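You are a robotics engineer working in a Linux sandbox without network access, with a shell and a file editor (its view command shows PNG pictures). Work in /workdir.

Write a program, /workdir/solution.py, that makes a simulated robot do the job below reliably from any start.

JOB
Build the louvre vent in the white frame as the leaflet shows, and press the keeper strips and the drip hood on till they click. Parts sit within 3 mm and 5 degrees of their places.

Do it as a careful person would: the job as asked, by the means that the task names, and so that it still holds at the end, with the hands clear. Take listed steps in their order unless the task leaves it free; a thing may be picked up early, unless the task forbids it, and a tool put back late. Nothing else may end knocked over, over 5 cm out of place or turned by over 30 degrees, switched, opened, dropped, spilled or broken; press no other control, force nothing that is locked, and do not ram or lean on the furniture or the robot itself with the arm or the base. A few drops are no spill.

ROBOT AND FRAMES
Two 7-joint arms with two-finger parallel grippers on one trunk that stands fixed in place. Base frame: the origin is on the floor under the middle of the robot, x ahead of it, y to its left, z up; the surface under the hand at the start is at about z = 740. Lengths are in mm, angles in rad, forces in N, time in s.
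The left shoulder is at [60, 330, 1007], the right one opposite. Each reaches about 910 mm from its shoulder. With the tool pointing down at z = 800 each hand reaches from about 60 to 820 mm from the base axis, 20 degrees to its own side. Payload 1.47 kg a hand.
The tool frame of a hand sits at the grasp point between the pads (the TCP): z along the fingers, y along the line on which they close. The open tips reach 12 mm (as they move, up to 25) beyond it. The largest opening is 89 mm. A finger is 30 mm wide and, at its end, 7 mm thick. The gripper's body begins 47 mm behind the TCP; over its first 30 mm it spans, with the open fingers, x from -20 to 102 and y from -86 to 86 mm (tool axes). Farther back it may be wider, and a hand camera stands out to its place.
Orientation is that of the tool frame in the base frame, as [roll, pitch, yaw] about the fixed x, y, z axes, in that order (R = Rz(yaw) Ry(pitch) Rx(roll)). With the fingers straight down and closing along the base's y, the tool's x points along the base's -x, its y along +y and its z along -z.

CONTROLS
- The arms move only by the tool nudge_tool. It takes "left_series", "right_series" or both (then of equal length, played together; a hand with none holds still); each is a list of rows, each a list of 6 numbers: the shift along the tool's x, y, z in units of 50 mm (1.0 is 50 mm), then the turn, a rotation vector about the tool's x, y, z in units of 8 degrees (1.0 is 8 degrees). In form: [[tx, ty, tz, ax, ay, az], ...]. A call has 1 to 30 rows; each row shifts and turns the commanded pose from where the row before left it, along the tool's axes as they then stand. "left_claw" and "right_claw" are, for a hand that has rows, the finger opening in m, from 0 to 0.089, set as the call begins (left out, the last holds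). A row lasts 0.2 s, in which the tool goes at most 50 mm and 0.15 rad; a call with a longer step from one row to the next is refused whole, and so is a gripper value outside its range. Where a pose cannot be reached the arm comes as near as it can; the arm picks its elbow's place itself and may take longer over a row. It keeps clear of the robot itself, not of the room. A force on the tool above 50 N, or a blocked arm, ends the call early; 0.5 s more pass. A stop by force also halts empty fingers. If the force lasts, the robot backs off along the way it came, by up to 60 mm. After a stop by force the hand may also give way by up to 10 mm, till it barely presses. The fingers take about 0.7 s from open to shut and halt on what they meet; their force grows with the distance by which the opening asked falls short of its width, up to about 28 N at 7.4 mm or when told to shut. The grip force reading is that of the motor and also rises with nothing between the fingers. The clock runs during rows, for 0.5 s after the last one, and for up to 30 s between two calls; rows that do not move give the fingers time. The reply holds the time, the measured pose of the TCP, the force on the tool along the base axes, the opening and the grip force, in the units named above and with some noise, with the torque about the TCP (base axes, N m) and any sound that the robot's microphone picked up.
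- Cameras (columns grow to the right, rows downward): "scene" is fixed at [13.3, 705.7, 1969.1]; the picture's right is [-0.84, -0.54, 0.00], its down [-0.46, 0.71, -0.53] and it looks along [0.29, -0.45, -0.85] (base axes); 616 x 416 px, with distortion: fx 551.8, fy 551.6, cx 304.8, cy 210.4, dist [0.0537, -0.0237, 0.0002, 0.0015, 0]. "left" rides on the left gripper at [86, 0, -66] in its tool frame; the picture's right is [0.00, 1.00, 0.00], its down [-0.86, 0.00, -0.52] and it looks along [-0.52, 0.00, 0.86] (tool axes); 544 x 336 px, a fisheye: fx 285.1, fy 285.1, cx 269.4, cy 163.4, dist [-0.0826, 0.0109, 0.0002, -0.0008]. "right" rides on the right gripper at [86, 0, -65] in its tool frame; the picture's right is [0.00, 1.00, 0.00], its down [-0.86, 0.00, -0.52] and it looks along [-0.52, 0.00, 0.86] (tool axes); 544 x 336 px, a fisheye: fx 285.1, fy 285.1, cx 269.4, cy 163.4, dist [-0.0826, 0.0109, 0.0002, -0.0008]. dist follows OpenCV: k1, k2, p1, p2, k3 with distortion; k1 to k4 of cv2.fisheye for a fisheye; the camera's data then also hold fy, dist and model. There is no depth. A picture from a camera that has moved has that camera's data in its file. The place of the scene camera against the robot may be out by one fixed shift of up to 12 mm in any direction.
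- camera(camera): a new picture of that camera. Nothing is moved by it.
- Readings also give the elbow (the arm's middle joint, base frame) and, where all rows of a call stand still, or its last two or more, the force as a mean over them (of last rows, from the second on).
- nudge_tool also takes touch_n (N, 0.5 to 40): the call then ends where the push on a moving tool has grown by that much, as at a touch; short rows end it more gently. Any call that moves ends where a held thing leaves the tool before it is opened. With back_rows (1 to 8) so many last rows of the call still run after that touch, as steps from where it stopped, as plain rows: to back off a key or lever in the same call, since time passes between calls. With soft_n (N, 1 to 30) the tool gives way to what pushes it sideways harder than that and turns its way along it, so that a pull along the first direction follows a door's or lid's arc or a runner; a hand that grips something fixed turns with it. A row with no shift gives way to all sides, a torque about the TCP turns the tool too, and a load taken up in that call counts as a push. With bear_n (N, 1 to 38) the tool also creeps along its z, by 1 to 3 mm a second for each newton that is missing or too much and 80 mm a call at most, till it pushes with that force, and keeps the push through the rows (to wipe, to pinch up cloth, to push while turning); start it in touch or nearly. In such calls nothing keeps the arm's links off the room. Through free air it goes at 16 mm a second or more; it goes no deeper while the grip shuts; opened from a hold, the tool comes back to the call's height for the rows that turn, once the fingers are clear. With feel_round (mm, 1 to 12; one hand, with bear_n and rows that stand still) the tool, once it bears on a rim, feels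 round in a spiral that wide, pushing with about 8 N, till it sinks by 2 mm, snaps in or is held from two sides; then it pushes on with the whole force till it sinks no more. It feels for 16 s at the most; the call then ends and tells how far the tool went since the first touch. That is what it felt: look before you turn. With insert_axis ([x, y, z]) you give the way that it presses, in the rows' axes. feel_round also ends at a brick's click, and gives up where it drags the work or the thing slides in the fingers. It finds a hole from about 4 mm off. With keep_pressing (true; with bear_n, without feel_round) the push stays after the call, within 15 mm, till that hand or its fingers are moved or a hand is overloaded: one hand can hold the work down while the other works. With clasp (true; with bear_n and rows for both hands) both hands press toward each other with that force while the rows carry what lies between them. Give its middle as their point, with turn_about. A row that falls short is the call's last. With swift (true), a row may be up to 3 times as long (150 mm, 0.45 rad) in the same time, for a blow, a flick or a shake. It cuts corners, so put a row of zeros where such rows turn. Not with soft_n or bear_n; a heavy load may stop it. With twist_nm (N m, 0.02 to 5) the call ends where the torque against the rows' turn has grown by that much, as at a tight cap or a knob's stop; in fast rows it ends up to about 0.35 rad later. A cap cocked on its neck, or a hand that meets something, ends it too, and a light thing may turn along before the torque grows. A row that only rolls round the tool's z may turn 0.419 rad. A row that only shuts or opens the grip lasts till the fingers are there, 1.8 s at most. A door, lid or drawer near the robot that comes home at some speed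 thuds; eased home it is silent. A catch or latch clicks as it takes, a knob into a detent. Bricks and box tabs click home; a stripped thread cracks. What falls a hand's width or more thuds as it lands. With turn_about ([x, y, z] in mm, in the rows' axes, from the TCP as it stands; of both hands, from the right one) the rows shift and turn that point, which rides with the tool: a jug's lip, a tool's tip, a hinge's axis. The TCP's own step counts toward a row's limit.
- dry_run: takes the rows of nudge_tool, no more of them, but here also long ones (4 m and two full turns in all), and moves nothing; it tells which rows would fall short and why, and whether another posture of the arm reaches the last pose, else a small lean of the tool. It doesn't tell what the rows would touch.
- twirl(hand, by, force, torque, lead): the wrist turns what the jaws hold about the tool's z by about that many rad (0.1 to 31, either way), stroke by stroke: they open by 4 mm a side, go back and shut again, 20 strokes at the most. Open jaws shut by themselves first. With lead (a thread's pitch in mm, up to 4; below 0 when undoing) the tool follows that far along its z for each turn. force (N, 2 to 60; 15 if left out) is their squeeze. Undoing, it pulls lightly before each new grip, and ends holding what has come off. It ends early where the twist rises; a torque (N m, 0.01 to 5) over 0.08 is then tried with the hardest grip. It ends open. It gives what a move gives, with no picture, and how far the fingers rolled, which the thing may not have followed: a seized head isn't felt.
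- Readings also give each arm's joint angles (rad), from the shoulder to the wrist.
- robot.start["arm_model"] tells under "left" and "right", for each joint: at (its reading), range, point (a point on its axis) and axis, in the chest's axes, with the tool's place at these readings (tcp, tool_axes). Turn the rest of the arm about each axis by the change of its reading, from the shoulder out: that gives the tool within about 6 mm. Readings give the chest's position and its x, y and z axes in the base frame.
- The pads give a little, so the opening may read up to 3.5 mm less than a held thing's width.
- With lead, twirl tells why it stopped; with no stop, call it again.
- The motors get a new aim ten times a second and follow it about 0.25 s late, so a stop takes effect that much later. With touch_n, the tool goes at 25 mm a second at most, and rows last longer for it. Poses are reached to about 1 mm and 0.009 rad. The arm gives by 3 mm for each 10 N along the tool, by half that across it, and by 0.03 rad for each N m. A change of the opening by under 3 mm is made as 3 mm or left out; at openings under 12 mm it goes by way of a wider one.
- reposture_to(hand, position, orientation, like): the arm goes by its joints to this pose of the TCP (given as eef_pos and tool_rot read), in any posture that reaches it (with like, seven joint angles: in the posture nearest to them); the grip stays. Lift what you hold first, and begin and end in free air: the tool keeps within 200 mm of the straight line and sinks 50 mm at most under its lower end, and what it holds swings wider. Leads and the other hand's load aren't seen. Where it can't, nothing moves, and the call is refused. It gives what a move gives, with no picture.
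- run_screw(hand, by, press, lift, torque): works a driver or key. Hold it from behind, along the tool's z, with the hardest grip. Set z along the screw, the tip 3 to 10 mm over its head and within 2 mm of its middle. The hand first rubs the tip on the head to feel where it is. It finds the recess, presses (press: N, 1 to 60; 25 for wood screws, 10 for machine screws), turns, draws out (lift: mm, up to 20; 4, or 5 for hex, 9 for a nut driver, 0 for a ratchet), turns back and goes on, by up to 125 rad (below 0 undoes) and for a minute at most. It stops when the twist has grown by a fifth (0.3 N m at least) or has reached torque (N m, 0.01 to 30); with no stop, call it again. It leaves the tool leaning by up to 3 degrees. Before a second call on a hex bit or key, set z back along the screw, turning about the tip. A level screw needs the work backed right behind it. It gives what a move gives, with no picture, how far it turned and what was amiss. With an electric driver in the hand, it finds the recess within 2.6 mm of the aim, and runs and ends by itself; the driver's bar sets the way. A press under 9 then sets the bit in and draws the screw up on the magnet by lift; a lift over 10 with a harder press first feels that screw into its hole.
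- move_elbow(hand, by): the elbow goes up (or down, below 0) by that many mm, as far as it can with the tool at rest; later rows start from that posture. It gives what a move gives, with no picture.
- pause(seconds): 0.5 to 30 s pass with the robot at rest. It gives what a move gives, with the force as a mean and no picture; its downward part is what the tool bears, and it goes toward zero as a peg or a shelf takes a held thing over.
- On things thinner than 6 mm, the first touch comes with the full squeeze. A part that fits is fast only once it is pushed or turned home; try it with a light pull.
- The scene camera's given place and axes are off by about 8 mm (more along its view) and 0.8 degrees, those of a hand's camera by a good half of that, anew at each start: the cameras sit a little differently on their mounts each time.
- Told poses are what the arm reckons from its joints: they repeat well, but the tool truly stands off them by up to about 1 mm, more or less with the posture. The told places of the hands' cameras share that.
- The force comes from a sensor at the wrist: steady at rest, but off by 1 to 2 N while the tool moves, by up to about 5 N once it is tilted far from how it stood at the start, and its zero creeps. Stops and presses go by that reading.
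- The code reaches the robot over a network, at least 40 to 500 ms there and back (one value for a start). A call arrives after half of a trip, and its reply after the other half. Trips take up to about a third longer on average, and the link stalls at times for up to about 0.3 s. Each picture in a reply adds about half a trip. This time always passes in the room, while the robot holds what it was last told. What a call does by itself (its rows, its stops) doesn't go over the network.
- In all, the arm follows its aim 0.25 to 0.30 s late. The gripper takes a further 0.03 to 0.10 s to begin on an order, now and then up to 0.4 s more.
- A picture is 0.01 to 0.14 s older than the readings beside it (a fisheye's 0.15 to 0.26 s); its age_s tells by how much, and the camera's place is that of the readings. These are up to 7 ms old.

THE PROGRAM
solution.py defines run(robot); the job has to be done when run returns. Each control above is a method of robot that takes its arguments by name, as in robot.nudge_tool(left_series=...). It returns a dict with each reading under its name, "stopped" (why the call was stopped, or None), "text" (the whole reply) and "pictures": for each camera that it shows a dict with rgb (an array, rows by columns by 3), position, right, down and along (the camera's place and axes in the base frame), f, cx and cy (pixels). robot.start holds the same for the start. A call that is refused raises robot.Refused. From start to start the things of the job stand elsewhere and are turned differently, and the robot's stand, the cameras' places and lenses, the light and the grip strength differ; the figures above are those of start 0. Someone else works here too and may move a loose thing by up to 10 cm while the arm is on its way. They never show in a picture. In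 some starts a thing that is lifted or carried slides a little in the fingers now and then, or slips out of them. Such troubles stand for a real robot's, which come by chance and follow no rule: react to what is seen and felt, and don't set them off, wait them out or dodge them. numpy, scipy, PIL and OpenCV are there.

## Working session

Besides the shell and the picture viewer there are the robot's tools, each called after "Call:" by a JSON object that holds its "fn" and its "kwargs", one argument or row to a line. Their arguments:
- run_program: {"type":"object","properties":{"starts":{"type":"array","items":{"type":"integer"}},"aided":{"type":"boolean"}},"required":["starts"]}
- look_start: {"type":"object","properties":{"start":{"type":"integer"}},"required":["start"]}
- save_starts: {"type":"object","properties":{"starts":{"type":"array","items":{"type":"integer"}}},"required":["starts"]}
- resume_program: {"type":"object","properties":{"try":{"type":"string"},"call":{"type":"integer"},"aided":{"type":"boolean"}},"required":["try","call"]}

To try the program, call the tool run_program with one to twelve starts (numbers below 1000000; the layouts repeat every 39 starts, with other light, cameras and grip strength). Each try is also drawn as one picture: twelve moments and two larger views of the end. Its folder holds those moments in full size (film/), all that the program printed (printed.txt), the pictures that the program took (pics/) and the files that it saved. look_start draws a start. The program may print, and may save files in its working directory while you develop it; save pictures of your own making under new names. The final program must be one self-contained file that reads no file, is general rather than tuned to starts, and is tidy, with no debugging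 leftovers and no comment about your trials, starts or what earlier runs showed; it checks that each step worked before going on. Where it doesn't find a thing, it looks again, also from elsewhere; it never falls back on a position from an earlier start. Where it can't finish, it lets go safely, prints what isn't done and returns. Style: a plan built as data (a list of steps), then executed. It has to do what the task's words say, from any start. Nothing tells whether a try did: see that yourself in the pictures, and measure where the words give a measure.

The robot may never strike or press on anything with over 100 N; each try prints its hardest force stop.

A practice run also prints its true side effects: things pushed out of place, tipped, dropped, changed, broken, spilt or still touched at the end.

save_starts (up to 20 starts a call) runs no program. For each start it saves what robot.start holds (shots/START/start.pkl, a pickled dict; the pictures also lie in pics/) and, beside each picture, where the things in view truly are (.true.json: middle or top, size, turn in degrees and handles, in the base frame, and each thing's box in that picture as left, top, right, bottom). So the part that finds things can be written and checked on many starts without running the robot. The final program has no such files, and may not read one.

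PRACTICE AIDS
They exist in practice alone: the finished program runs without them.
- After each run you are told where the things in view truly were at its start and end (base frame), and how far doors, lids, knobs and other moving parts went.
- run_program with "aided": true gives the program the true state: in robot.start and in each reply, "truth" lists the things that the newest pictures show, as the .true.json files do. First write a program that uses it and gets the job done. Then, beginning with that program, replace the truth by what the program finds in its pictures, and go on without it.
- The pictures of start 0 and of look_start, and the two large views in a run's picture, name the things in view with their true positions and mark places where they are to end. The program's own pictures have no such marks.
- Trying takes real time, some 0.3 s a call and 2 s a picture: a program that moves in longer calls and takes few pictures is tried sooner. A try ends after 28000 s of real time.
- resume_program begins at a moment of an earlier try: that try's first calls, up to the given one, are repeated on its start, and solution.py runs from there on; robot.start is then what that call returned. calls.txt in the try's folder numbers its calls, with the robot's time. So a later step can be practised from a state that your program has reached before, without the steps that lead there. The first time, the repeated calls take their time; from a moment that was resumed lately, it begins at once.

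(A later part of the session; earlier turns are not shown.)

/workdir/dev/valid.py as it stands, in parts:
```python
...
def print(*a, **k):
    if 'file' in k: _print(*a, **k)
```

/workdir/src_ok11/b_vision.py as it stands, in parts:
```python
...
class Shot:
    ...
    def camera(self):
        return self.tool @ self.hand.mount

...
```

Call:
{"fn": "run_program", "kwargs": {
  "starts": [264,265,266,267,268,269,270,271,272,273,274,275]
}}

```text
start 264: the program ran to its end; ended at 1025 s after 532 calls; force stops 0; side effects: none; picture: runs/071_start264/film.png
truly, at the start (base frame, mm): insect screen middle [556.0, -429.0, 748.0], turned 137.0 degrees; black slat comb middle [769.0, -168.0, 763.0], turned -6.0 degrees; black slat comb middle [581.0, -278.0, 767.0], turned -90.0 degrees; louvre slat middle [481.0, 205.0, 764.0], turned -90.0 degrees; louvre slat middle [511.0, 205.0, 764.0], turned -90.0 degrees; louvre slat middle [541.0, 205.0, 764.0], turned -90.0 degrees; louvre slat middle [571.0, 205.0, 764.0], turned -90.0 degrees; louvre slat middle [601.0, 205.0, 764.0], turned -90.0 degrees; louvre slat middle [631.0, 205.0, 764.0], turned -90.0 degrees; louvre slat middle [661.0, 205.0, 764.0], turned -90.0 degrees; white keeper strip middle [716.0, 261.0, 746.0], turned 4.0 degrees; white keeper strip middle [785.0, 207.0, 746.0], turned -2.0 degrees; drip hood middle [747.0, -384.0, 747.0], turned 109.0 degrees; label middle [629.0, 465.0, 815.0], turned -90.0 degrees
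truly, at the end (base frame, mm): insect screen middle [617.0, -64.0, 761.0], turned 90.0 degrees; black slat comb middle [616.0, 23.0, 776.0], turned -90.0 degrees; black slat comb middle [616.0, -154.0, 776.0], turned -90.0 degrees; louvre slat middle [700.0, -65.0, 779.0], turned 90.0 degrees; louvre slat middle [565.0, -66.0, 779.0], turned 90.0 degrees; louvre slat middle [673.0, -66.0, 779.0], turned -90.0 degrees; louvre slat middle [646.0, -65.0, 779.0], turned -90.0 degrees; louvre slat middle [538.0, -65.0, 779.0], turned 90.0 degrees; louvre slat middle [592.0, -66.0, 779.0], turned -90.0 degrees; louvre slat middle [619.0, -65.0, 779.0], turned -90.0 degrees; white keeper strip middle [616.0, -154.0, 803.0], turned 90.0 degrees; white keeper strip middle [616.0, 23.0, 803.0], turned 90.0 degrees; drip hood middle [732.0, -65.0, 796.0], turned -90.0 degrees; mailer right front ear middle [487.0, 670.0, 741.0], turned to -0.0 degrees (shut 90.0, open 0.0); label middle [629.0, 465.0, 815.0], turned -90.0 degrees; mailer right inner wall middle [571.0, 597.0, 741.0], turned to 0.0 degrees (shut 90.0, open 0.0)
truly, parts that move: mailer right front ear turns from 90 (shut) to 0 (open) degrees: -0 at the start, -0 to -0 on the way, -0 at the end; mailer right inner wall turns from 90 (shut) to 0 (open) degrees: 0 at the start, 0 to 0 on the way, 0 at the end; mailer right wall top turns from 90 (shut) to 0 (open) degrees: 0 at the start, 0 to 0 on the way, 0 at the end
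The louvre vent is built.

start 265: the program ran to its end; ended at 970 s after 516 calls; force stops 0; side effects: none; picture: runs/071_start265/film.png
truly, at the start (base frame, mm): insect screen middle [496.0, -336.0, 748.0], turned -127.0 degrees; black slat comb middle [481.0, -76.0, 767.0], turned -90.0 degrees; black slat comb middle [481.0, -128.0, 767.0], turned -90.0 degrees; louvre slat middle [381.0, 355.0, 764.0], turned -90.0 degrees; louvre slat middle [411.0, 355.0, 764.0], turned -90.0 degrees; louvre slat middle [441.0, 355.0, 764.0], turned -90.0 degrees; louvre slat middle [471.0, 355.0, 764.0], turned -90.0 degrees; louvre slat middle [501.0, 355.0, 764.0], turned -90.0 degrees; louvre slat middle [531.0, 355.0, 764.0], turned -90.0 degrees; louvre slat middle [561.0, 355.0, 764.0], turned -90.0 degrees; white keeper strip middle [605.0, 348.0, 746.0], turned -2.0 degrees; white keeper strip middle [745.0, 378.0, 746.0], turned -107.0 degrees; drip hood middle [753.0, -210.0, 747.0], turned -166.0 degrees
truly, at the end (base frame, mm): insect screen middle [517.0, 85.0, 761.0], turned -90.0 degrees; black slat comb middle [516.0, -4.0, 776.0], turned -90.0 degrees; black slat comb middle [517.0, 173.0, 776.0], turned -90.0 degrees; louvre slat middle [438.0, 84.0, 779.0], turned 90.0 degrees; louvre slat middle [600.0, 85.0, 779.0], turned -90.0 degrees; louvre slat middle [546.0, 85.0, 779.0], turned -90.0 degrees; louvre slat middle [492.0, 84.0, 779.0], turned 90.0 degrees; louvre slat middle [519.0, 85.0, 779.0], turned 90.0 degrees; louvre slat middle [573.0, 84.0, 779.0], turned 90.0 degrees; louvre slat middle [465.0, 86.0, 779.0], turned -90.0 degrees; white keeper strip middle [517.0, 173.0, 803.0], turned 90.0 degrees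; white keeper strip middle [516.0, -4.0, 803.0], turned 90.0 degrees; drip hood middle [632.0, 85.0, 796.0], turned -90.0 degrees; label middle [529.0, 615.0, 815.0], turned -90.0 degrees; label feeder middle [567.0, 615.0, 777.0], turned -90.0 degrees; mailer right inner wall middle [471.0, 747.0, 741.0], turned to 0.0 degrees (shut 90.0, open 0.0)
truly, parts that move: mailer right inner wall turns from 90 (shut) to 0 (open) degrees: 0 at the start, 0 to 0 on the way, 0 at the end; mailer right front ear turns from 90 (shut) to 0 (open) degrees: -0 at the start, -0 to -0 on the way, -0 at the end
The louvre vent is built.

start 266: the program ran to its end; ended at 1116 s after 609 calls; force stops 0; side effects: none; picture: runs/071_start266/film.png
truly, at the start (base frame, mm): insect screen middle [594.0, -278.0, 748.0], turned 147.0 degrees; black slat comb middle [631.0, -26.0, 767.0], turned -90.0 degrees; black slat comb middle [631.0, -78.0, 767.0], turned -90.0 degrees; louvre slat middle [531.0, 405.0, 764.0], turned -90.0 degrees; louvre slat middle [561.0, 405.0, 764.0], turned -90.0 degrees; louvre slat middle [591.0, 405.0, 764.0], turned -90.0 degrees; louvre slat middle [621.0, 405.0, 764.0], turned -90.0 degrees; louvre slat middle [651.0, 405.0, 764.0], turned -90.0 degrees; louvre slat middle [681.0, 405.0, 764.0], turned -90.0 degrees; louvre slat middle [711.0, 405.0, 764.0], turned -90.0 degrees; white keeper strip middle [766.0, 430.0, 746.0], turned -4.0 degrees; white keeper strip middle [917.0, 471.0, 746.0], turned -84.0 degrees; drip hood middle [818.0, -28.0, 747.0], turned 75.0 degrees
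truly, at the end (base frame, mm): insect screen middle [667.0, 136.0, 761.0], turned 90.0 degrees; black slat comb middle [666.0, 46.0, 776.0], turned -90.0 degrees; black slat comb middle [667.0, 223.0, 776.0], turned -90.0 degrees; louvre slat middle [615.0, 135.0, 779.0], turned 90.0 degrees; louvre slat middle [723.0, 134.0, 779.0], turned 90.0 degrees; louvre slat middle [750.0, 136.0, 780.0], turned 90.0 degrees; louvre slat middle [669.0, 136.0, 779.0], turned 90.0 degrees; louvre slat middle [642.0, 135.0, 779.0], turned 90.0 degrees; louvre slat middle [696.0, 135.0, 779.0], turned 90.0 degrees; louvre slat middle [588.0, 136.0, 779.0], turned -90.0 degrees; white keeper strip middle [666.0, 46.0, 803.0], turned -90.0 degrees; white keeper strip middle [667.0, 223.0, 803.0], turned -90.0 degrees; drip hood middle [782.0, 135.0, 796.0], turned -90.0 degrees
truly, parts that move: mailer right inner wall turns from 90 (shut) to 0 (open) degrees: 0 at the start, 0 to 0 on the way, 0 at the end
The louvre vent is built.

start 267: the program ran to its end; ended at 1055 s after 598 calls; force stops 0; side effects: none; picture: runs/071_start267/film.png
truly, at the start (base frame, mm): insect screen middle [555.0, -430.0, 748.0], turned 77.0 degrees; black slat comb middle [547.0, -300.0, 763.0], turned -91.0 degrees; black slat comb middle [581.0, -228.0, 767.0], turned -90.0 degrees; louvre slat middle [481.0, 255.0, 764.0], turned -90.0 degrees; louvre slat middle [511.0, 255.0, 764.0], turned -90.0 degrees; louvre slat middle [541.0, 255.0, 764.0], turned -90.0 degrees; louvre slat middle [571.0, 255.0, 764.0], turned -90.0 degrees; louvre slat middle [601.0, 255.0, 764.0], turned -90.0 degrees; louvre slat middle [631.0, 255.0, 764.0], turned -90.0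 degrees; louvre slat middle [661.0, 255.0, 764.0], turned -90.0 degrees; white keeper strip middle [709.0, 128.0, 746.0], turned 87.0 degrees; white keeper strip middle [806.0, 286.0, 746.0], turned -106.0 degrees; drip hood middle [726.0, -268.0, 747.0], turned -89.0 degrees; label middle [629.0, 515.0, 815.0], turned -90.0 degrees
truly, at the end (base frame, mm): insect screen middle [616.0, -16.0, 761.0], turned 90.0 degrees; black slat comb middle [617.0, 73.0, 776.0], turned -90.0 degrees; black slat comb middle [615.0, -104.0, 776.0], turned -90.0 degrees; louvre slat middle [646.0, -16.0, 779.0], turned 90.0 degrees; louvre slat middle [673.0, -15.0, 779.0], turned -90.0 degrees; louvre slat middle [700.0, -15.0, 779.0], turned -90.0 degrees; louvre slat middle [619.0, -16.0, 779.0], turned -90.0 degrees; louvre slat middle [592.0, -15.0, 779.0], turned 90.0 degrees; louvre slat middle [565.0, -15.0, 779.0], turned 90.0 degrees; louvre slat middle [538.0, -16.0, 779.0], turned -90.0 degrees; white keeper strip middle [617.0, 73.0, 803.0], turned 90.0 degrees; white keeper strip middle [615.0, -104.0, 803.0], turned -90.0 degrees; drip hood middle [732.0, -15.0, 796.0], turned -90.0 degrees; mailer right front ear middle [487.0, 720.0, 741.0], turned to -0.0 degrees (shut 90.0, open 0.0); label middle [629.0, 515.0, 815.0], turned -90.0 degrees; mailer right inner wall middle [571.0, 647.0, 741.0], turned to 0.0 degrees (shut 90.0, open 0.0)
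truly, parts that move: mailer right front ear turns from 90 (shut) to 0 (open) degrees: -0 at the start, -0 to -0 on the way, -0 at the end; mailer right inner wall turns from 90 (shut) to 0 (open) degrees: 0 at the start, 0 to 0 on the way, 0 at the end; mailer right wall top turns from 90 (shut) to 0 (open) degrees: 0 at the start, 0 to 0 on the way, 0 at the end
The louvre vent is built.

start 268: the program ran to its end; ended at 1011 s after 591 calls; force stops 0; side effects: none; picture: runs/071_start268/film.png
truly, at the start (base frame, mm): insect screen middle [520.0, -470.0, 748.0], turned 1.0 degrees; black slat comb middle [581.0, -226.0, 767.0], turned -90.0 degrees; black slat comb middle [581.0, -278.0, 767.0], turned -90.0 degrees; louvre slat middle [481.0, 205.0, 764.0], turned -90.0 degrees; louvre slat middle [511.0, 205.0, 764.0], turned -90.0 degrees; louvre slat middle [541.0, 205.0, 764.0], turned -90.0 degrees; louvre slat middle [571.0, 205.0, 764.0], turned -90.0 degrees; louvre slat middle [601.0, 205.0, 764.0], turned -90.0 degrees; louvre slat middle [631.0, 205.0, 764.0], turned -90.0 degrees; louvre slat middle [661.0, 205.0, 764.0], turned -90.0 degrees; white keeper strip middle [710.0, 230.0, 746.0], turned -4.0 degrees; white keeper strip middle [886.0, 193.0, 746.0], turned -71.0 degrees; drip hood middle [733.0, -370.0, 747.0], turned -6.0 degrees; label middle [629.0, 465.0, 815.0], turned -90.0 degrees
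truly, at the end (base frame, mm): insect screen middle [616.0, -65.0, 761.0], turned -90.0 degrees; black slat comb middle [617.0, 23.0, 776.0], turned -90.0 degrees; black slat comb middle [617.0, -154.0, 776.0], turned -90.0 degrees; louvre slat middle [593.0, -66.0, 779.0], turned -90.0 degrees; louvre slat middle [539.0, -66.0, 779.0], turned -90.0 degrees; louvre slat middle [566.0, -65.0, 779.0], turned 90.0 degrees; white keeper strip middle [617.0, 23.0, 803.0], turned 90.0 degrees; white keeper strip middle [617.0, -154.0, 803.0], turned -90.0 degrees; mailer right front ear middle [487.0, 670.0, 741.0], turned to -0.0 degrees (shut 90.0, open 0.0); label middle [629.0, 465.0, 815.0], turned -90.0 degrees; mailer right inner wall middle [571.0, 597.0, 741.0], turned to 0.0 degrees (shut 90.0, open 0.0); mailer right outer wall middle [571.0, 662.0, 741.0], turned to 0.0 degrees (shut 90.0, open 0.0)
truly, parts that move: mailer right front ear turns from 90 (shut) to 0 (open) degrees: -0 at the start, -0 to -0 on the way, -0 at the end; mailer right inner wall turns from 90 (shut) to 0 (open) degrees: 0 at the start, 0 to 0 on the way, 0 at the end; mailer right wall top turns from 90 (shut) to 0 (open) degrees: 0 at the start, 0 to 0 on the way, 0 at the end; mailer right outer wall turns from 90 (shut) to 0 (open) degrees: 0 at the start, 0 to 0 on the way, 0 at the end
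The louvre vent is built.

start 269: the program ran to its end; ended at 1052 s after 553 calls; force stops 0; side effects: none; picture: runs/071_start269/film.png
truly, at the start (base frame, mm): insect screen middle [553.0, -338.0, 748.0], turned -92.0 degrees; black slat comb middle [581.0, -176.0, 767.0], turned -90.0 degrees; black slat comb middle [581.0, -228.0, 767.0], turned -90.0 degrees; louvre slat middle [481.0, 255.0, 764.0], turned -90.0 degrees; louvre slat middle [511.0, 255.0, 764.0], turned -90.0 degrees; louvre slat middle [541.0, 255.0, 764.0], turned -90.0 degrees; louvre slat middle [571.0, 255.0, 764.0], turned -90.0 degrees; louvre slat middle [601.0, 255.0, 764.0], turned -90.0 degrees; louvre slat middle [631.0, 255.0, 764.0], turned -90.0 degrees; louvre slat middle [661.0, 255.0, 764.0], turned -90.0 degrees; white keeper strip middle [707.0, 243.0, 746.0], turned -8.0 degrees; white keeper strip middle [779.0, 239.0, 746.0], turned -11.0 degrees; drip hood middle [797.0, -233.0, 747.0], turned 20.0 degrees; label middle [629.0, 515.0, 815.0], turned -90.0 degrees
truly, at the end (base frame, mm): insect screen middle [617.0, -14.0, 761.0], turned 90.0 degrees; black slat comb middle [617.0, 73.0, 776.0], turned -90.0 degrees; black slat comb middle [617.0, -104.0, 776.0], turned -90.0 degrees; louvre slat middle [701.0, -16.0, 779.0], turned 90.0 degrees; louvre slat middle [674.0, -15.0, 779.0], turned -90.0 degrees; louvre slat middle [647.0, -16.0, 779.0], turned -90.0 degrees; louvre slat middle [620.0, -16.0, 779.0], turned 90.0 degrees; louvre slat middle [566.0, -16.0, 779.0], turned 90.0 degrees; louvre slat middle [593.0, -15.0, 779.0], turned -90.0 degrees; louvre slat middle [539.0, -16.0, 779.0], turned 90.0 degrees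; white keeper strip middle [617.0, -104.0, 803.0], turned 90.0 degrees; white keeper strip middle [617.0, 73.0, 803.0], turned 90.0 degrees; drip hood middle [732.0, -15.0, 796.0], turned -90.0 degrees; mailer right front ear middle [487.0, 720.0, 741.0], turned to -0.0 degrees (shut 90.0, open 0.0); label middle [629.0, 515.0, 815.0], turned -90.0 degrees; mailer right inner wall middle [571.0, 647.0, 741.0], turned to 0.0 degrees (shut 90.0, open 0.0)
truly, parts that move: mailer right front ear turns from 90 (shut) to 0 (open) degrees: -0 at the start, -0 to -0 on the way, -0 at the end; mailer right inner wall turns from 90 (shut) to 0 (open) degrees: 0 at the start, 0 to 0 on the way, 0 at the end
The louvre vent is built.

start 270: the program ran to its end; ended at 1182 s after 624 calls; force stops 0; side effects: none; picture: runs/071_start270/film.png
truly, at the start (base frame, mm): insect screen middle [441.0, -347.0, 748.0], turned 57.0 degrees; black slat comb middle [431.0, -126.0, 767.0], turned -90.0 degrees; black slat comb middle [431.0, -178.0, 767.0], turned -90.0 degrees; louvre slat middle [331.0, 305.0, 764.0], turned -90.0 degrees; louvre slat middle [361.0, 305.0, 764.0], turned -90.0 degrees; louvre slat middle [391.0, 305.0, 764.0], turned -90.0 degrees; louvre slat middle [421.0, 305.0, 764.0], turned -90.0 degrees; louvre slat middle [451.0, 305.0, 764.0], turned -90.0 degrees; louvre slat middle [481.0, 305.0, 764.0], turned -90.0 degrees; louvre slat middle [511.0, 305.0, 764.0], turned -90.0 degrees; white keeper strip middle [554.0, 290.0, 746.0], turned 1.0 degrees; white keeper strip middle [660.0, 218.0, 746.0], turned -7.0 degrees; drip hood middle [685.0, -286.0, 747.0], turned 151.0 degrees; label middle [479.0, 565.0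, 815.0], turned -90.0 degrees; leaflet middle [831.0, 27.0, 873.0], turned -83.0 degrees
truly, at the end (base frame, mm): insect screen middle [467.0, 34.0, 761.0], turned 90.0 degrees; black slat comb middle [466.0, 123.0, 776.0], turned -90.0 degrees; black slat comb middle [466.0, -54.0, 776.0], turned -90.0 degrees; louvre slat middle [469.0, 34.0, 779.0], turned 90.0 degrees; louvre slat middle [550.0, 35.0, 779.0], turned 90.0 degrees; louvre slat middle [496.0, 36.0, 779.0], turned 90.0 degrees; louvre slat middle [523.0, 35.0, 779.0], turned 90.0 degrees; louvre slat middle [415.0, 34.0, 779.0], turned -90.0 degrees; louvre slat middle [388.0, 36.0, 779.0], turned -90.0 degrees; louvre slat middle [442.0, 35.0, 779.0], turned -90.0 degrees; white keeper strip middle [466.0, -54.0, 803.0], turned 90.0 degrees; white keeper strip middle [466.0, 123.0, 803.0], turned -90.0 degrees; drip hood middle [582.0, 35.0, 796.0], turned -90.0 degrees; label middle [479.0, 565.0, 815.0], turned -90.0 degrees; label feeder middle [517.0, 565.0, 777.0], turned -90.0 degrees; mailer right inner wall middle [421.0, 697.0, 741.0], turned to 0.0 degrees (shut 90.0, open 0.0)
truly, parts that move: mailer right inner wall turns from 90 (shut) to 0 (open) degrees: 0 at the start, 0 to 0 on the way, 0 at the end; mailer right lid wing turns from 90 (shut) to 0 (open) degrees: 0 at the start, 0 to 0 on the way, 0 at the end
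The louvre vent is built.

start 271: the program ran to its end; ended at 885 s after 492 calls; force stops 0; side effects: none; picture: runs/071_start271/film.png
truly, at the start (base frame, mm): insect screen middle [523.0, -366.0, 748.0], turned 168.0 degrees; black slat comb middle [481.0, -176.0, 767.0], turned -90.0 degrees; black slat comb middle [481.0, -228.0, 767.0], turned -90.0 degrees; louvre slat middle [381.0, 255.0, 764.0], turned -90.0 degrees; louvre slat middle [411.0, 255.0, 764.0], turned -90.0 degrees; louvre slat middle [441.0, 255.0, 764.0], turned -90.0 degrees; louvre slat middle [471.0, 255.0, 764.0], turned -90.0 degrees; louvre slat middle [501.0, 255.0, 764.0], turned -90.0 degrees; louvre slat middle [531.0, 255.0, 764.0], turned -90.0 degrees; louvre slat middle [561.0, 255.0, 764.0], turned -90.0 degrees; white keeper strip middle [618.0, 236.0, 746.0], turned -6.0 degrees; white keeper strip middle [710.0, 286.0, 746.0], turned 175.0 degrees; drip hood middle [692.0, -238.0, 747.0], turned 59.0 degrees; label middle [529.0, 515.0, 815.0], turned -90.0 degrees; label feeder middle [567.0, 515.0, 777.0], turned -90.0 degrees
truly, at the end (base frame, mm): insect screen middle [517.0, -15.0, 761.0], turned 90.0 degrees; black slat comb middle [516.0, 73.0, 776.0], turned -90.0 degrees; black slat comb middle [517.0, -104.0, 776.0], turned -90.0 degrees; louvre slat middle [520.0, -16.0, 779.0], turned 90.0 degrees; louvre slat middle [601.0, -15.0, 779.0], turned -90.0 degrees; louvre slat middle [547.0, -16.0, 779.0], turned 90.0 degrees; louvre slat middle [574.0, -16.0, 779.0], turned 90.0 degrees; louvre slat middle [493.0, -15.0, 779.0], turned 90.0 degrees; louvre slat middle [466.0, -15.0, 779.0], turned -90.0 degrees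; louvre slat middle [439.0, -16.0, 779.0], turned -90.0 degrees; white keeper strip middle [517.0, -104.0, 803.0], turned -90.0 degrees; white keeper strip middle [516.0, 73.0, 803.0], turned 90.0 degrees; drip hood middle [632.0, -15.0, 796.0], turned -90.0 degrees; label middle [529.0, 515.0, 815.0], turned -90.0 degrees; mailer right front ear middle [387.0, 720.0, 741.0], turned to -0.0 degrees (shut 90.0, open 0.0); mailer right inner wall middle [471.0, 647.0, 741.0], turned to 0.0 degrees (shut 90.0, open 0.0)
truly, parts that move: mailer right front ear turns from 90 (shut) to 0 (open) degrees: -0 at the start, -0 to -0 on the way, -0 at the end; mailer right inner wall turns from 90 (shut) to 0 (open) degrees: 0 at the start, 0 to 0 on the way, 0 at the end; mailer right wall top turns from 90 (shut) to 0 (open) degrees: 0 at the start, 0 to 0 on the way, 0 at the end
The louvre vent is built.

start 272: the program ran to its end; ended at 983 s after 539 calls; force stops 0; side effects: none; picture: runs/071_start272/film.png
truly, at the start (base frame, mm): insect screen middle [590.0, -326.0, 748.0], turned -175.0 degrees; black slat comb middle [631.0, -126.0, 767.0], turned -90.0 degrees; black slat comb middle [631.0, -178.0, 767.0], turned -90.0 degrees; louvre slat middle [531.0, 305.0, 764.0], turned -90.0 degrees; louvre slat middle [561.0, 305.0, 764.0], turned -90.0 degrees; louvre slat middle [591.0, 305.0, 764.0], turned -90.0 degrees; louvre slat middle [621.0, 305.0, 764.0], turned -90.0 degrees; louvre slat middle [651.0, 305.0, 764.0], turned -90.0 degrees; louvre slat middle [681.0, 305.0, 764.0], turned -90.0 degrees; louvre slat middle [711.0, 305.0, 764.0], turned -90.0 degrees; white keeper strip middle [766.0, 370.0, 746.0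], turned -171.0 degrees; white keeper strip middle [891.0, 238.0, 746.0], turned 17.0 degrees; drip hood middle [738.0, -293.0, 747.0], turned 92.0 degrees
truly, at the end (base frame, mm): insect screen middle [667.0, 36.0, 761.0], turned 90.0 degrees; black slat comb middle [667.0, 123.0, 776.0], turned -90.0 degrees; black slat comb middle [666.0, -54.0, 776.0], turned -90.0 degrees; louvre slat middle [697.0, 35.0, 779.0], turned -90.0 degrees; louvre slat middle [751.0, 34.0, 779.0], turned 90.0 degrees; louvre slat middle [724.0, 34.0, 779.0], turned 90.0 degrees; louvre slat middle [643.0, 34.0, 779.0], turned 90.0 degrees; louvre slat middle [670.0, 34.0, 779.0], turned 90.0 degrees; louvre slat middle [616.0, 35.0, 779.0], turned 90.0 degrees; louvre slat middle [589.0, 34.0, 779.0], turned 90.0 degrees; white keeper strip middle [666.0, -54.0, 803.0], turned -90.0 degrees; white keeper strip middle [667.0, 123.0, 803.0], turned 90.0 degrees; drip hood middle [782.0, 35.0, 796.0], turned -90.0 degrees
truly, parts that move: mailer right inner wall turns from 90 (shut) to 0 (open) degrees: 0 at the start, 0 to 0 on the way, 0 at the end
The louvre vent is built.

start 273: the program ran to its end; ended at 1075 s after 512 calls; force stops 0; side effects: none; picture: runs/071_start273/film.png
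truly, at the start (base frame, mm): insect screen middle [409.0, -259.0, 748.0], turned 4.0 degrees; black slat comb middle [431.0, -26.0, 767.0], turned -90.0 degrees; black slat comb middle [431.0, -78.0, 767.0], turned -90.0 degrees; louvre slat middle [331.0, 405.0, 764.0], turned -90.0 degrees; louvre slat middle [361.0, 405.0, 764.0], turned -90.0 degrees; louvre slat middle [391.0, 405.0, 764.0], turned -90.0 degrees; louvre slat middle [421.0, 405.0, 764.0], turned -90.0 degrees; louvre slat middle [451.0, 405.0, 764.0], turned -90.0 degrees; louvre slat middle [481.0, 405.0, 764.0], turned -90.0 degrees; louvre slat middle [511.0, 405.0, 764.0], turned -90.0 degrees; white keeper strip middle [583.0, 412.0, 746.0], turned 2.0 degrees; white keeper strip middle [633.0, 219.0, 746.0], turned 0.0 degrees; drip hood middle [711.0, -124.0, 747.0], turned -152.0 degrees; label middle [479.0, 665.0, 815.0], turned -90.0 degrees; label feeder middle [517.0, 665.0, 777.0], turned -90.0 degrees; leaflet middle [782.0, 250.0, 873.0], turned -83.0 degrees
truly, at the end (base frame, mm): insect screen middle [467.0, 136.0, 761.0], turned -90.0 degrees; black slat comb middle [466.0, 223.0, 776.0], turned -90.0 degrees; black slat comb middle [466.0, 46.0, 776.0], turned -90.0 degrees; louvre slat middle [415.0, 136.0, 779.0], turned -90.0 degrees; louvre slat middle [550.0, 134.0, 779.0], turned 90.0 degrees; louvre slat middle [469.0, 136.0, 779.0], turned 90.0 degrees; louvre slat middle [496.0, 135.0, 779.0], turned -90.0 degrees; louvre slat middle [442.0, 136.0, 779.0], turned 90.0 degrees; louvre slat middle [523.0, 134.0, 779.0], turned -90.0 degrees; louvre slat middle [388.0, 135.0, 779.0], turned -90.0 degrees; white keeper strip middle [466.0, 46.0, 803.0],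 turned -90.0 degrees; white keeper strip middle [466.0, 223.0, 803.0], turned -90.0 degrees; drip hood middle [582.0, 135.0, 796.0], turned -90.0 degrees; label middle [479.0, 665.0, 815.0], turned -90.0 degrees; label feeder middle [517.0, 665.0, 777.0], turned -90.0 degrees; mailer right inner wall middle [421.0, 797.0, 741.0], turned to 0.0 degrees (shut 90.0, open 0.0)
truly, parts that move: mailer right inner wall turns from 90 (shut) to 0 (open) degrees: 0 at the start, 0 to 0 on the way, 0 at the end
The louvre vent is built.

start 274: the program ran to its end; ended at 928 s after 549 calls; force stops 1, the hardest at 50 N; side effects: none; picture: runs/071_start274/film.png
truly, at the start (base frame, mm): insect screen middle [520.0, -265.0, 748.0], turned 67.0 degrees; black slat comb middle [531.0, -26.0, 767.0], turned -90.0 degrees; black slat comb middle [531.0, -78.0, 767.0], turned -90.0 degrees; louvre slat middle [431.0, 405.0, 764.0], turned -90.0 degrees; louvre slat middle [461.0, 405.0, 764.0], turned -90.0 degrees; louvre slat middle [491.0, 405.0, 764.0], turned -90.0 degrees; louvre slat middle [521.0, 405.0, 764.0], turned -90.0 degrees; louvre slat middle [551.0, 405.0, 764.0], turned -90.0 degrees; louvre slat middle [581.0, 405.0, 764.0], turned -90.0 degrees; louvre slat middle [611.0, 405.0, 764.0], turned -90.0 degrees; white keeper strip middle [660.0, 409.0, 746.0], turned 6.0 degrees; white keeper strip middle [767.0, 430.0, 746.0], turned -23.0 degrees; drip hood middle [746.0, -222.0, 747.0], turned 14.0 degrees; label middle [579.0, 665.0, 815.0], turned -90.0 degrees; label feeder middle [617.0, 665.0, 777.0], turned -90.0 degrees
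truly, at the end (base frame, mm): insect screen middle [566.0, 134.0, 761.0], turned 90.0 degrees; black slat comb middle [567.0, 224.0, 776.0], turned -90.0 degrees; black slat comb middle [566.0, 46.0, 776.0], turned -90.0 degrees; louvre slat middle [488.0, 136.0, 779.0], turned -90.0 degrees; louvre slat middle [623.0, 135.0, 779.0], turned 90.0 degrees; louvre slat middle [650.0, 136.0, 779.0], turned -90.0 degrees; louvre slat middle [569.0, 135.0, 779.0], turned 90.0 degrees; louvre slat middle [596.0, 135.0, 779.0], turned 90.0 degrees; louvre slat middle [542.0, 135.0, 779.0], turned 90.0 degrees; louvre slat middle [515.0, 134.0, 779.0], turned -90.0 degrees; white keeper strip middle [566.0, 46.0, 803.0], turned -90.0 degrees; white keeper strip middle [567.0, 224.0, 803.0], turned 90.0 degrees; drip hood middle [682.0, 135.0, 796.0], turned -90.0 degrees; label middle [579.0, 665.0, 815.0], turned -90.0 degrees
truly, parts that move: mailer right inner wall turns from 90 (shut) to 0 (open) degrees: 0 at the start, 0 to 0 on the way, 0 at the end
The louvre vent is built.

start 275: the program ran to its end; ended at 1087 s after 571 calls; force stops 0; side effects: none; picture: runs/071_start275/film.png
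truly, at the start (base frame, mm): insect screen middle [458.0, -440.0, 748.0], turned -162.0 degrees; black slat comb middle [481.0, -226.0, 767.0], turned -90.0 degrees; black slat comb middle [360.0, -28.0, 763.0], turned -2.0 degrees; louvre slat middle [381.0, 205.0, 764.0], turned -90.0 degrees; louvre slat middle [411.0, 205.0, 764.0], turned -90.0 degrees; louvre slat middle [441.0, 205.0, 764.0], turned -90.0 degrees; louvre slat middle [471.0, 205.0, 764.0], turned -90.0 degrees; louvre slat middle [501.0, 205.0, 764.0], turned -90.0 degrees; louvre slat middle [531.0, 205.0, 764.0], turned -90.0 degrees; louvre slat middle [561.0, 205.0, 764.0], turned -90.0 degrees; white keeper strip middle [602.0, 220.0, 746.0], turned -2.0 degrees; white keeper strip middle [666.0, 262.0, 746.0], turned -10.0 degrees; drip hood middle [747.0, -405.0, 747.0], turned -26.0 degrees
truly, at the end (base frame, mm): insect screen middle [516.0, -65.0, 761.0], turned -90.0 degrees; black slat comb middle [516.0, 23.0, 776.0], turned -90.0 degrees; black slat comb middle [517.0, -154.0, 776.0], turned -90.0 degrees; louvre slat middle [493.0, -65.0, 779.0], turned -90.0 degrees; louvre slat middle [520.0, -66.0, 779.0], turned 90.0 degrees; louvre slat middle [601.0, -66.0, 779.0], turned 90.0 degrees; louvre slat middle [547.0, -65.0, 779.0], turned -90.0 degrees; louvre slat middle [574.0, -65.0, 779.0], turned 90.0 degrees; louvre slat middle [466.0, -66.0, 779.0], turned 90.0 degrees; louvre slat middle [439.0, -65.0, 779.0], turned 90.0 degrees; white keeper strip middle [517.0, -154.0, 803.0], turned -90.0 degrees; white keeper strip middle [516.0, 23.0, 803.0], turned 90.0 degrees; drip hood middle [632.0, -65.0, 796.0], turned -90.0 degrees; label middle [529.0, 465.0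, 815.0], turned -90.0 degrees; mailer right front ear middle [387.0, 670.0, 741.0], turned to -0.0 degrees (shut 90.0, open 0.0); mailer right inner wall middle [471.0, 597.0, 741.0], turned to 0.0 degrees (shut 90.0, open 0.0)
truly, parts that move: mailer right front ear turns from 90 (shut) to 0 (open) degrees: -0 at the start, -0 to -0 on the way, -0 at the end; mailer right inner wall turns from 90 (shut) to 0 (open) degrees: 0 at the start, 0 to 0 on the way, 0 at the end; mailer right wall top turns from 90 (shut) to 0 (open) degrees: 0 at the start, 0 to 0 on the way, 0 at the end; mailer right outer wall turns from 90 (shut) to 0 (open) degrees: 0 at the start, 0 to 0 on the way, 0 at the end
The louvre vent is built.
```

View /workdir/runs/071_start268/film.png

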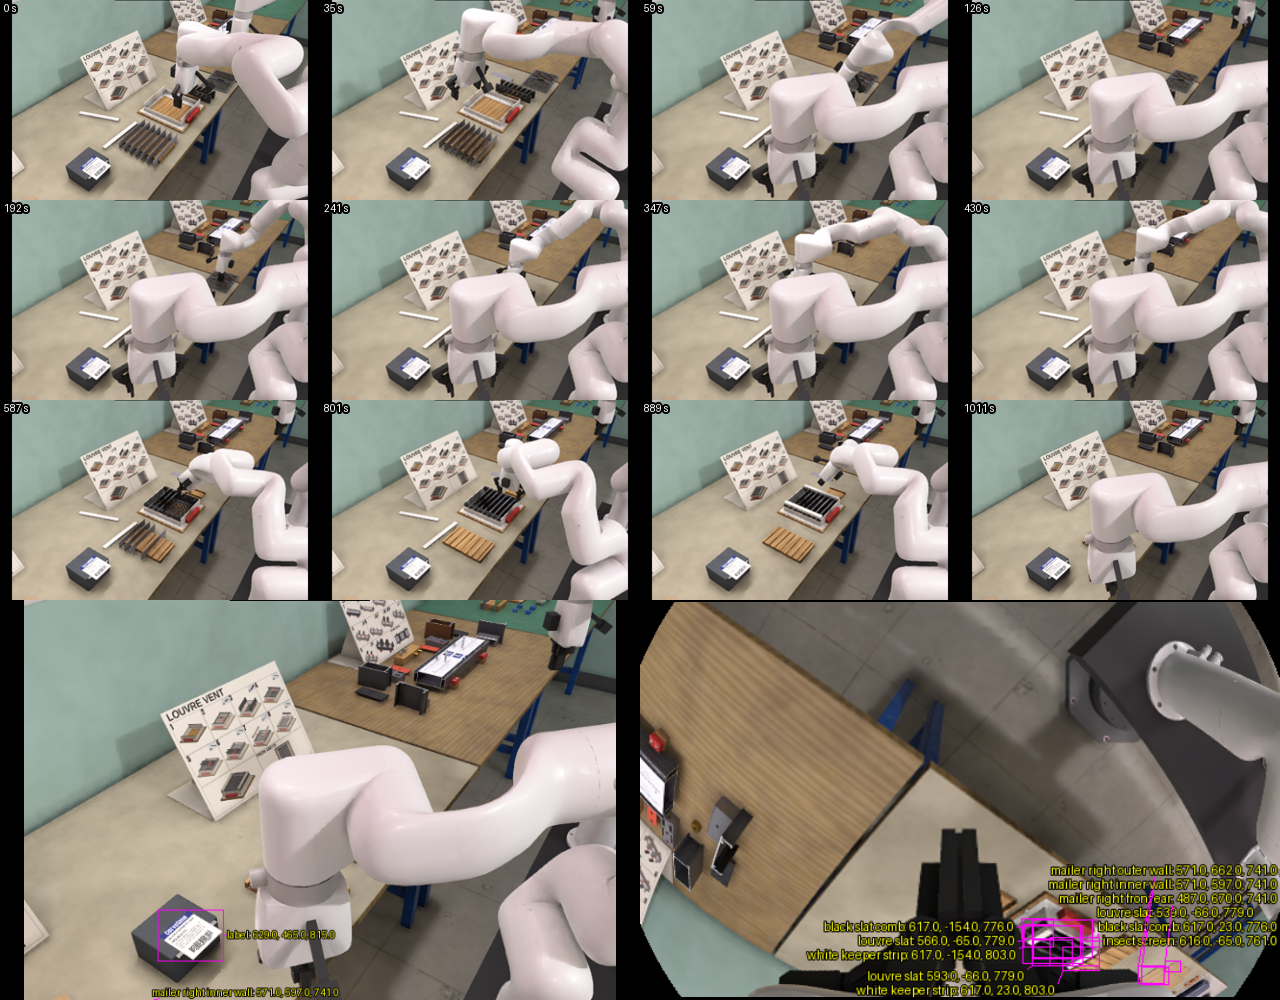

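```bash
cd /workdir; tail -12 runs/071_start268/calls.txt | cut -c1-260; ls runs/071_start268/film runs/071_start268; cat runs/071_start268/printed.txt; grep -n -i "stop\|force" runs/071_start274/calls.txt | cut -c1-260 | head; cat tmp/seq.py
```

```text
580 994.5 s nudge_tool
581 995.6 s nudge_tool
582 996.8 s nudge_tool
583 998.4 s nudge_tool
584 999.5 s nudge_tool
585 1000.6 s nudge_tool
586 1001.5 s reposture_to
587 1002.9 s nudge_tool
588 1006.3 s nudge_tool
589 1007.5 s nudge_tool
590 1008.4 s nudge_tool
591 1010.7 s reposture_to
runs/071_start268:
calls.txt
film
film.png
pics
printed.txt
solution.py

runs/071_start268/film:
00_0s.png
01_35s.png
02_59s.png
03_126s.png
04_192s.png
05_241s.png
06_347s.png
07_430s.png
08_587s.png
09_801s.png
10_889s.png
11_1011s.png
The louvre vent is built.
import sys
for r in sys.argv[1:]:
    L=[l.split() for l in open(f'runs/{r}/calls.txt')]
    print('==',r); line=''; t0=0
    for i,l in enumerate(L):
        t=float(l[1]); c={'nudge_tool':'n','reposture_to':'R','pause':'p','camera':'C'}[l[3]]
        if c=='R' and line and not line.rstrip().split()[-1].startswith('R'): print(line); line=''
        if not line: line=f'{l[0]:>4} {t:6.0f}: '
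        line+=f'{c}{t-t0:.1f} '; t0=t
    print(line)
```

```bash
cd /workdir; python3 tmp/seq.py 071_start274 | tail -42 | cut -c1-250; cat > solution.py <<'E'
def run(robot):
    r = robot.reposture_to(hand='right', position=[560, -60, 1000], orientation=[3.1416, 0, 3.1416])
    r = robot.nudge_tool(right_series=[[0]*6]*4, right_claw=0.089)
    r = robot.camera(camera='right')
    for t in r['truth']:
        print(t['name'], t['centre'], t.get('yaw'), t.get('tilt'))
E
```

```text
 257    447: R1.7 p1.2 C0.0 n1.6 
 261    452: R2.5 n1.0 n2.8 n0.9 n1.6 n1.2 n1.2 
 268    463: R1.8 R2.0 n1.6 n1.0 p1.1 n4.9 p1.1 n1.0 n1.6 n1.3 n1.0 
 279    481: R1.5 n1.8 n3.3 n1.2 n1.7 n1.4 
 285    492: R1.9 p1.1 C0.1 n1.5 
 289    498: R2.6 n0.9 n2.8 n1.0 n1.6 n1.1 n1.2 
 296    508: R1.8 R2.0 n1.6 n1.0 p1.2 n4.7 p1.2 n1.0 n1.5 n1.4 n1.0 
 307    526: R1.0 n1.8 n3.2 n1.2 n1.8 n1.4 
 313    537: R2.2 p1.1 C0.1 n1.5 
 317    543: R2.6 n0.9 n2.8 n1.1 n1.6 n1.1 n1.2 
 324    553: R1.8 R2.1 n1.6 n0.9 p1.2 n3.7 n1.6 n1.1 n1.0 p1.2 n1.0 n1.6 n1.2 n1.0 
 338    574: R1.9 n1.7 n2.3 n1.0 n1.2 
 343    582: R1.8 R3.0 n1.8 n3.3 n1.0 n1.2 
 349    595: R2.5 n1.8 n4.6 n1.4 n1.2 
 354    605: R1.3 n1.7 n3.3 n1.2 n1.7 n1.3 
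 360    617: R2.5 p1.1 C0.1 n1.5 
 364    622: R2.7 n1.0 n2.7 n1.0 n1.6 n1.2 n1.1 
 371    634: R2.8 n1.6 n1.0 p1.1 n4.8 p1.1 n1.0 n1.6 n1.2 n1.0 
 381    652: R3.7 n1.8 n3.2 n1.2 n1.7 n1.4 
 387    663: R1.9 p1.1 C0.1 n1.6 
 391    668: R2.4 n0.9 n2.8 n1.0 n1.5 n1.2 n1.2 
 398    679: R2.1 n1.6 n0.9 p1.2 n3.2 p1.1 n1.0 n1.5 n1.0 n1.0 
 408    696: R4.1 n1.6 n3.2 n1.2 n1.8 n1.4 
 414    708: R3.4 p1.2 C0.0 n1.8 
 418    714: R2.6 n1.2 n2.8 n1.0 n1.5 n1.2 n1.2 
 425    726: R3.1 n1.6 n1.0 p1.2 n2.4 n0.8 p1.2 n1.1 n1.0 n1.0 n1.4 n1.5 n0.9 n1.0 
 439    743: R1.2 n1.4 n3.1 n1.2 n2.1 n1.4 
 445    754: R1.3 p1.1 C0.1 n1.8 
 449    759: R2.5 n1.2 n2.7 n1.0 n1.6 n1.2 n1.3 
 456    771: R2.6 n2.3 n1.0 p1.2 n2.2 n0.9 p1.2 n1.2 n0.9 n1.0 n1.0 n0.9 n1.6 n1.0 n1.0 
 471    789: R0.8 n1.3 n3.4 n1.1 n6.4 
 476    803: R2.3 n1.4 
 478    808: R2.9 p1.1 C0.1 n2.2 
 482    814: R2.6 n4.8 n2.2 n0.8 n1.6 n0.8 n0.9 n6.6 n6.5 n3.1 n1.5 n2.9 
 494    848: R2.1 n1.4 
 496    852: R3.2 p1.2 C0.0 
 499    856: R2.2 p1.1 C0.1 n1.4 
 503    861: R2.5 n1.2 n2.8 n0.9 n1.6 n1.6 n1.4 
 510    875: R4.9 p1.2 C0.0 n2.1 n1.1 p1.2 n1.3 n1.1 p1.1 n0.8 n1.8 p1.1 C0.1 n2.0 n1.0 p1.1 n1.5 n2.1 n1.1 p1.2 n0.9 n1.6 n1.1 n1.0 
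 534    905: R2.3 n1.4 n3.0 n1.4 n1.4 n1.1 n1.2 n1.4 n1.3 n1.2 
 544    919: R0.8 n1.4 n3.3 n1.1 n1.0 
 549    928: R2.5 
```

Call:
{"fn": "resume_program", "kwargs": {
  "try": "071_start268",
  "call": 591,
  "aided": true
}}

```text
start 268: the program ran to its end; ended at 1018 s after 3 calls; force stops 0; side effects: none; picture: runs/072_start268/film.png
truly, at the start (base frame, mm): insect screen middle [520.0, -470.0, 748.0], turned 1.0 degrees; black slat comb middle [581.0, -226.0, 767.0], turned -90.0 degrees; black slat comb middle [581.0, -278.0, 767.0], turned -90.0 degrees; louvre slat middle [481.0, 205.0, 764.0], turned -90.0 degrees; louvre slat middle [511.0, 205.0, 764.0], turned -90.0 degrees; louvre slat middle [541.0, 205.0, 764.0], turned -90.0 degrees; louvre slat middle [571.0, 205.0, 764.0], turned -90.0 degrees; louvre slat middle [601.0, 205.0, 764.0], turned -90.0 degrees; louvre slat middle [631.0, 205.0, 764.0], turned -90.0 degrees; louvre slat middle [661.0, 205.0, 764.0], turned -90.0 degrees; white keeper strip middle [710.0, 230.0, 746.0], turned -4.0 degrees; white keeper strip middle [886.0, 193.0, 746.0], turned -71.0 degrees; drip hood middle [733.0, -370.0, 747.0], turned -6.0 degrees; label middle [629.0, 465.0, 815.0], turned -90.0 degrees
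truly, at the end (base frame, mm): insect screen middle [616.0, -65.0, 761.0], turned -90.0 degrees; black slat comb middle [617.0, 23.0, 776.0], turned -90.0 degrees; black slat comb middle [617.0, -154.0, 776.0], turned -90.0 degrees; louvre slat middle [701.0, -66.0, 779.0], turned 90.0 degrees; louvre slat middle [647.0, -66.0, 779.0], turned 90.0 degrees; louvre slat middle [593.0, -66.0, 779.0], turned -90.0 degrees; louvre slat middle [674.0, -65.0, 779.0], turned -90.0 degrees; louvre slat middle [539.0, -66.0, 779.0], turned -90.0 degrees; louvre slat middle [566.0, -65.0, 779.0], turned 90.0 degrees; louvre slat middle [620.0, -66.0, 779.0], turned -90.0 degrees; white keeper strip middle [617.0, 23.0, 803.0], turned 90.0 degrees; white keeper strip middle [617.0, -154.0, 803.0], turned -90.0 degrees; drip hood middle [732.0, -65.0, 796.0], turned -90.0 degrees; mailer right front ear middle [487.0, 670.0, 741.0], turned to -0.0 degrees (shut 90.0, open 0.0); label middle [629.0, 465.0, 815.0], turned -90.0 degrees; mailer right inner wall middle [571.0, 597.0, 741.0], turned to 0.0 degrees (shut 90.0, open 0.0)
truly, parts that move: mailer right front ear turns from 90 (shut) to 0 (open) degrees: -0 at the start, -0 to -0 on the way, -0 at the end; mailer right inner wall turns from 90 (shut) to 0 (open) degrees: 0 at the start, 0 to 0 on the way, 0 at the end
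insect screen [616.0, -65.0, 761.0] -90.0 0
black slat comb [617.0, 23.0, 776.0] -90.0 0
black slat comb [617.0, -154.0, 776.0] -90.0 0
louvre slat [701.0, -66.0, 779.0] 90.0 37
louvre slat [647.0, -66.0, 779.0] 90.0 37
louvre slat [593.0, -66.0, 779.0] -90.0 37
louvre slat [674.0, -65.0, 779.0] -90.0 37
louvre slat [539.0, -66.0, 779.0] -90.0 37
louvre slat [566.0, -65.0, 779.0] 90.0 37
louvre slat [620.0, -66.0, 779.0] -90.0 37
white keeper strip [617.0, 23.0, 803.0] 90.0 0
white keeper strip [617.0, -154.0, 803.0] -90.0 0
drip hood [732.0, -65.0, 796.0] -90.0 0
mailer right front ear [487.0, 670.0, 741.0] None None
label [629.0, 465.0, 815.0] -90.0 0
mailer right inner wall [571.0, 597.0, 741.0] None None
```

```bash
cd /workdir; grep -n "def grip" -A14 src/d_robot.py; grep -n "def move" -A32 src/d_robot.py; cat > solution.py <<'E'
def run(robot):
    def show(tag, r):
        print(tag, r['stopped'], r['time_s'], r['right_eef_pos'], r['right_tool_rot'], 'F', r['right_ft_force'], 'gap', r['right_finger_gap'], r['right_grip_force'])
    show('start', robot.start)
    for w in (0.023, 0.019, 0.015):
        show(w, robot.nudge_tool(right_series=[[0]*6], right_claw=w))
E
```

```text
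184:    def grip(self, opening):
185-        """Sets the opening; should something slip from between the fingers meanwhile, they go on."""
186-        for _ in range(3):
187-            with contextlib.suppress(Trouble):
188-                return self.move(self.aim, opening=opening)
189-        return self.move(self.aim, opening=opening)
190-
191-    def swing(self, joints):
192-        """Goes by the joints to a posture."""
193-        tool = self.chain(joints)[0]
194-        reason = self.call('reposture_to', hand=self.side, position=tool[:3, 3].tolist(), like=joints.tolist(),
195-                           orientation=Rotation.from_matrix(tool[:3, :3]).as_euler('xyz').tolist())
196-        if reason:
197-            self.give_up(reason)
198-        self.aim = tool @ motion(self.offsets @ self.leverage)
161:    def move(self, goal, stride=40.0, touch=None, opening=None, still=0):
162-        """Goes straight to the goal, by stride mm a row; tells whether a touch of so many N ended the move."""
163-        start, way = self.aim, difference(self.aim, goal)
164-        poses = between(start, goal, stride, 7) + [goal] * still
165-        rows = [(difference(a, b) / ROW_UNITS).round(6).tolist() for a, b in zip(poses, poses[1:])]
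166-        options = {'touch_n': touch} if touch else {}
167-        if opening is not None:
168-            options[f'{self.side}_claw'] = opening / 1000
169-        for first in range(0, len(rows), 30):
170-            reason = self.call('nudge_tool', **{f'{self.side}_series': rows[first:first + 30]}, **options)
171-            if touch and "row's line" in reason:
172-                done = difference(start, self.pose)[:3] @ way[:3] / (way[:3] @ way[:3])
173-                self.aim = start @ motion(way * np.clip(done, 0, 1))
174-                return True
175-            if reason:
176-                self.give_up(reason)
177-        self.aim = goal
178-        return False
179-
180-    def correct(self, goal):
181-        """The aim that brings the tool to the goal, in view of how it now stands off its aim."""
182-        return goal @ inv(self.pose) @ self.aim
183-
184-    def grip(self, opening):
185-        """Sets the opening; should something slip from between the fingers meanwhile, they go on."""
186-        for _ in range(3):
187-            with contextlib.suppress(Trouble):
188-                return self.move(self.aim, opening=opening)
189-        return self.move(self.aim, opening=opening)
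190-
191-    def swing(self, joints):
192-        """Goes by the joints to a posture."""
193-        tool = self.chain(joints)[0]
```

Call:
{"fn": "resume_program", "kwargs": {
  "try": "071_start274",
  "call": 485
}}

```text
start 274: the program ran to its end; ended at 825 s after 3 calls; force stops 0; side effects: lv hood is still touched; picture: runs/073_start274/film.png
truly, at the start (base frame, mm): insect screen middle [520.0, -265.0, 748.0], turned 67.0 degrees; black slat comb middle [531.0, -26.0, 767.0], turned -90.0 degrees; black slat comb middle [531.0, -78.0, 767.0], turned -90.0 degrees; louvre slat middle [431.0, 405.0, 764.0], turned -90.0 degrees; louvre slat middle [461.0, 405.0, 764.0], turned -90.0 degrees; louvre slat middle [491.0, 405.0, 764.0], turned -90.0 degrees; louvre slat middle [521.0, 405.0, 764.0], turned -90.0 degrees; louvre slat middle [551.0, 405.0, 764.0], turned -90.0 degrees; louvre slat middle [581.0, 405.0, 764.0], turned -90.0 degrees; louvre slat middle [611.0, 405.0, 764.0], turned -90.0 degrees; white keeper strip middle [660.0, 409.0, 746.0], turned 6.0 degrees; white keeper strip middle [767.0, 430.0, 746.0], turned -23.0 degrees; drip hood middle [746.0, -222.0, 747.0], turned 14.0 degrees; label middle [579.0, 665.0, 815.0], turned -90.0 degrees; label feeder middle [617.0, 665.0, 777.0], turned -90.0 degrees
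truly, at the end (base frame, mm): insect screen middle [566.0, 134.0, 761.0], turned 90.0 degrees; black slat comb middle [567.0, 224.0, 776.0], turned -90.0 degrees; black slat comb middle [566.0, 46.0, 776.0], turned -90.0 degrees; louvre slat middle [488.0, 136.0, 779.0], turned -90.0 degrees; louvre slat middle [623.0, 135.0, 779.0], turned 90.0 degrees; louvre slat middle [650.0, 136.0, 779.0], turned -90.0 degrees; louvre slat middle [569.0, 135.0, 779.0], turned 90.0 degrees; louvre slat middle [596.0, 135.0, 779.0], turned 90.0 degrees; louvre slat middle [542.0, 135.0, 779.0], turned 90.0 degrees; louvre slat middle [515.0, 134.0, 779.0], turned -90.0 degrees; white keeper strip middle [566.0, 46.0, 803.0], turned -90.0 degrees; white keeper strip middle [567.0, 224.0, 803.0], turned 90.0 degrees; drip hood middle [746.0, -220.0, 749.0], turned 15.0 degrees; leaflet middle [840.0, 54.0, 873.0], turned -89.0 degrees; tongued end channel middle [700.0, -547.0, 783.0], turned 86.0 degrees; mullion cap middle [861.0, -535.0, 747.0], turned -92.0 degrees
truly, parts that move: mailer right inner wall turns from 90 (shut) to 0 (open) degrees: 0 at the start, 0 to 0 on the way, 0 at the end
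start None 821.5 [752.6, -220.4, 767.9] [-3.142, -0.265, 0.246] F [0.5, -0.2, 2.0] gap 33.6 0.2
0.023 None 823.1 [752.3, -220.0, 768.4] [-3.14, -0.262, 0.246] F [-0.2, 1.0, 4.4] gap 24.8 19.4
0.019 None 823.9 [752.4, -220.2, 768.5] [-3.138, -0.262, 0.244] F [-0.1, -0.3, 4.1] gap 24.8 21.8
0.015 None 824.8 [753.3, -221.0, 772.2] [-3.138, -0.265, 0.243] F [0.0, -0.7, 8.0] gap 21.2 22.4
```

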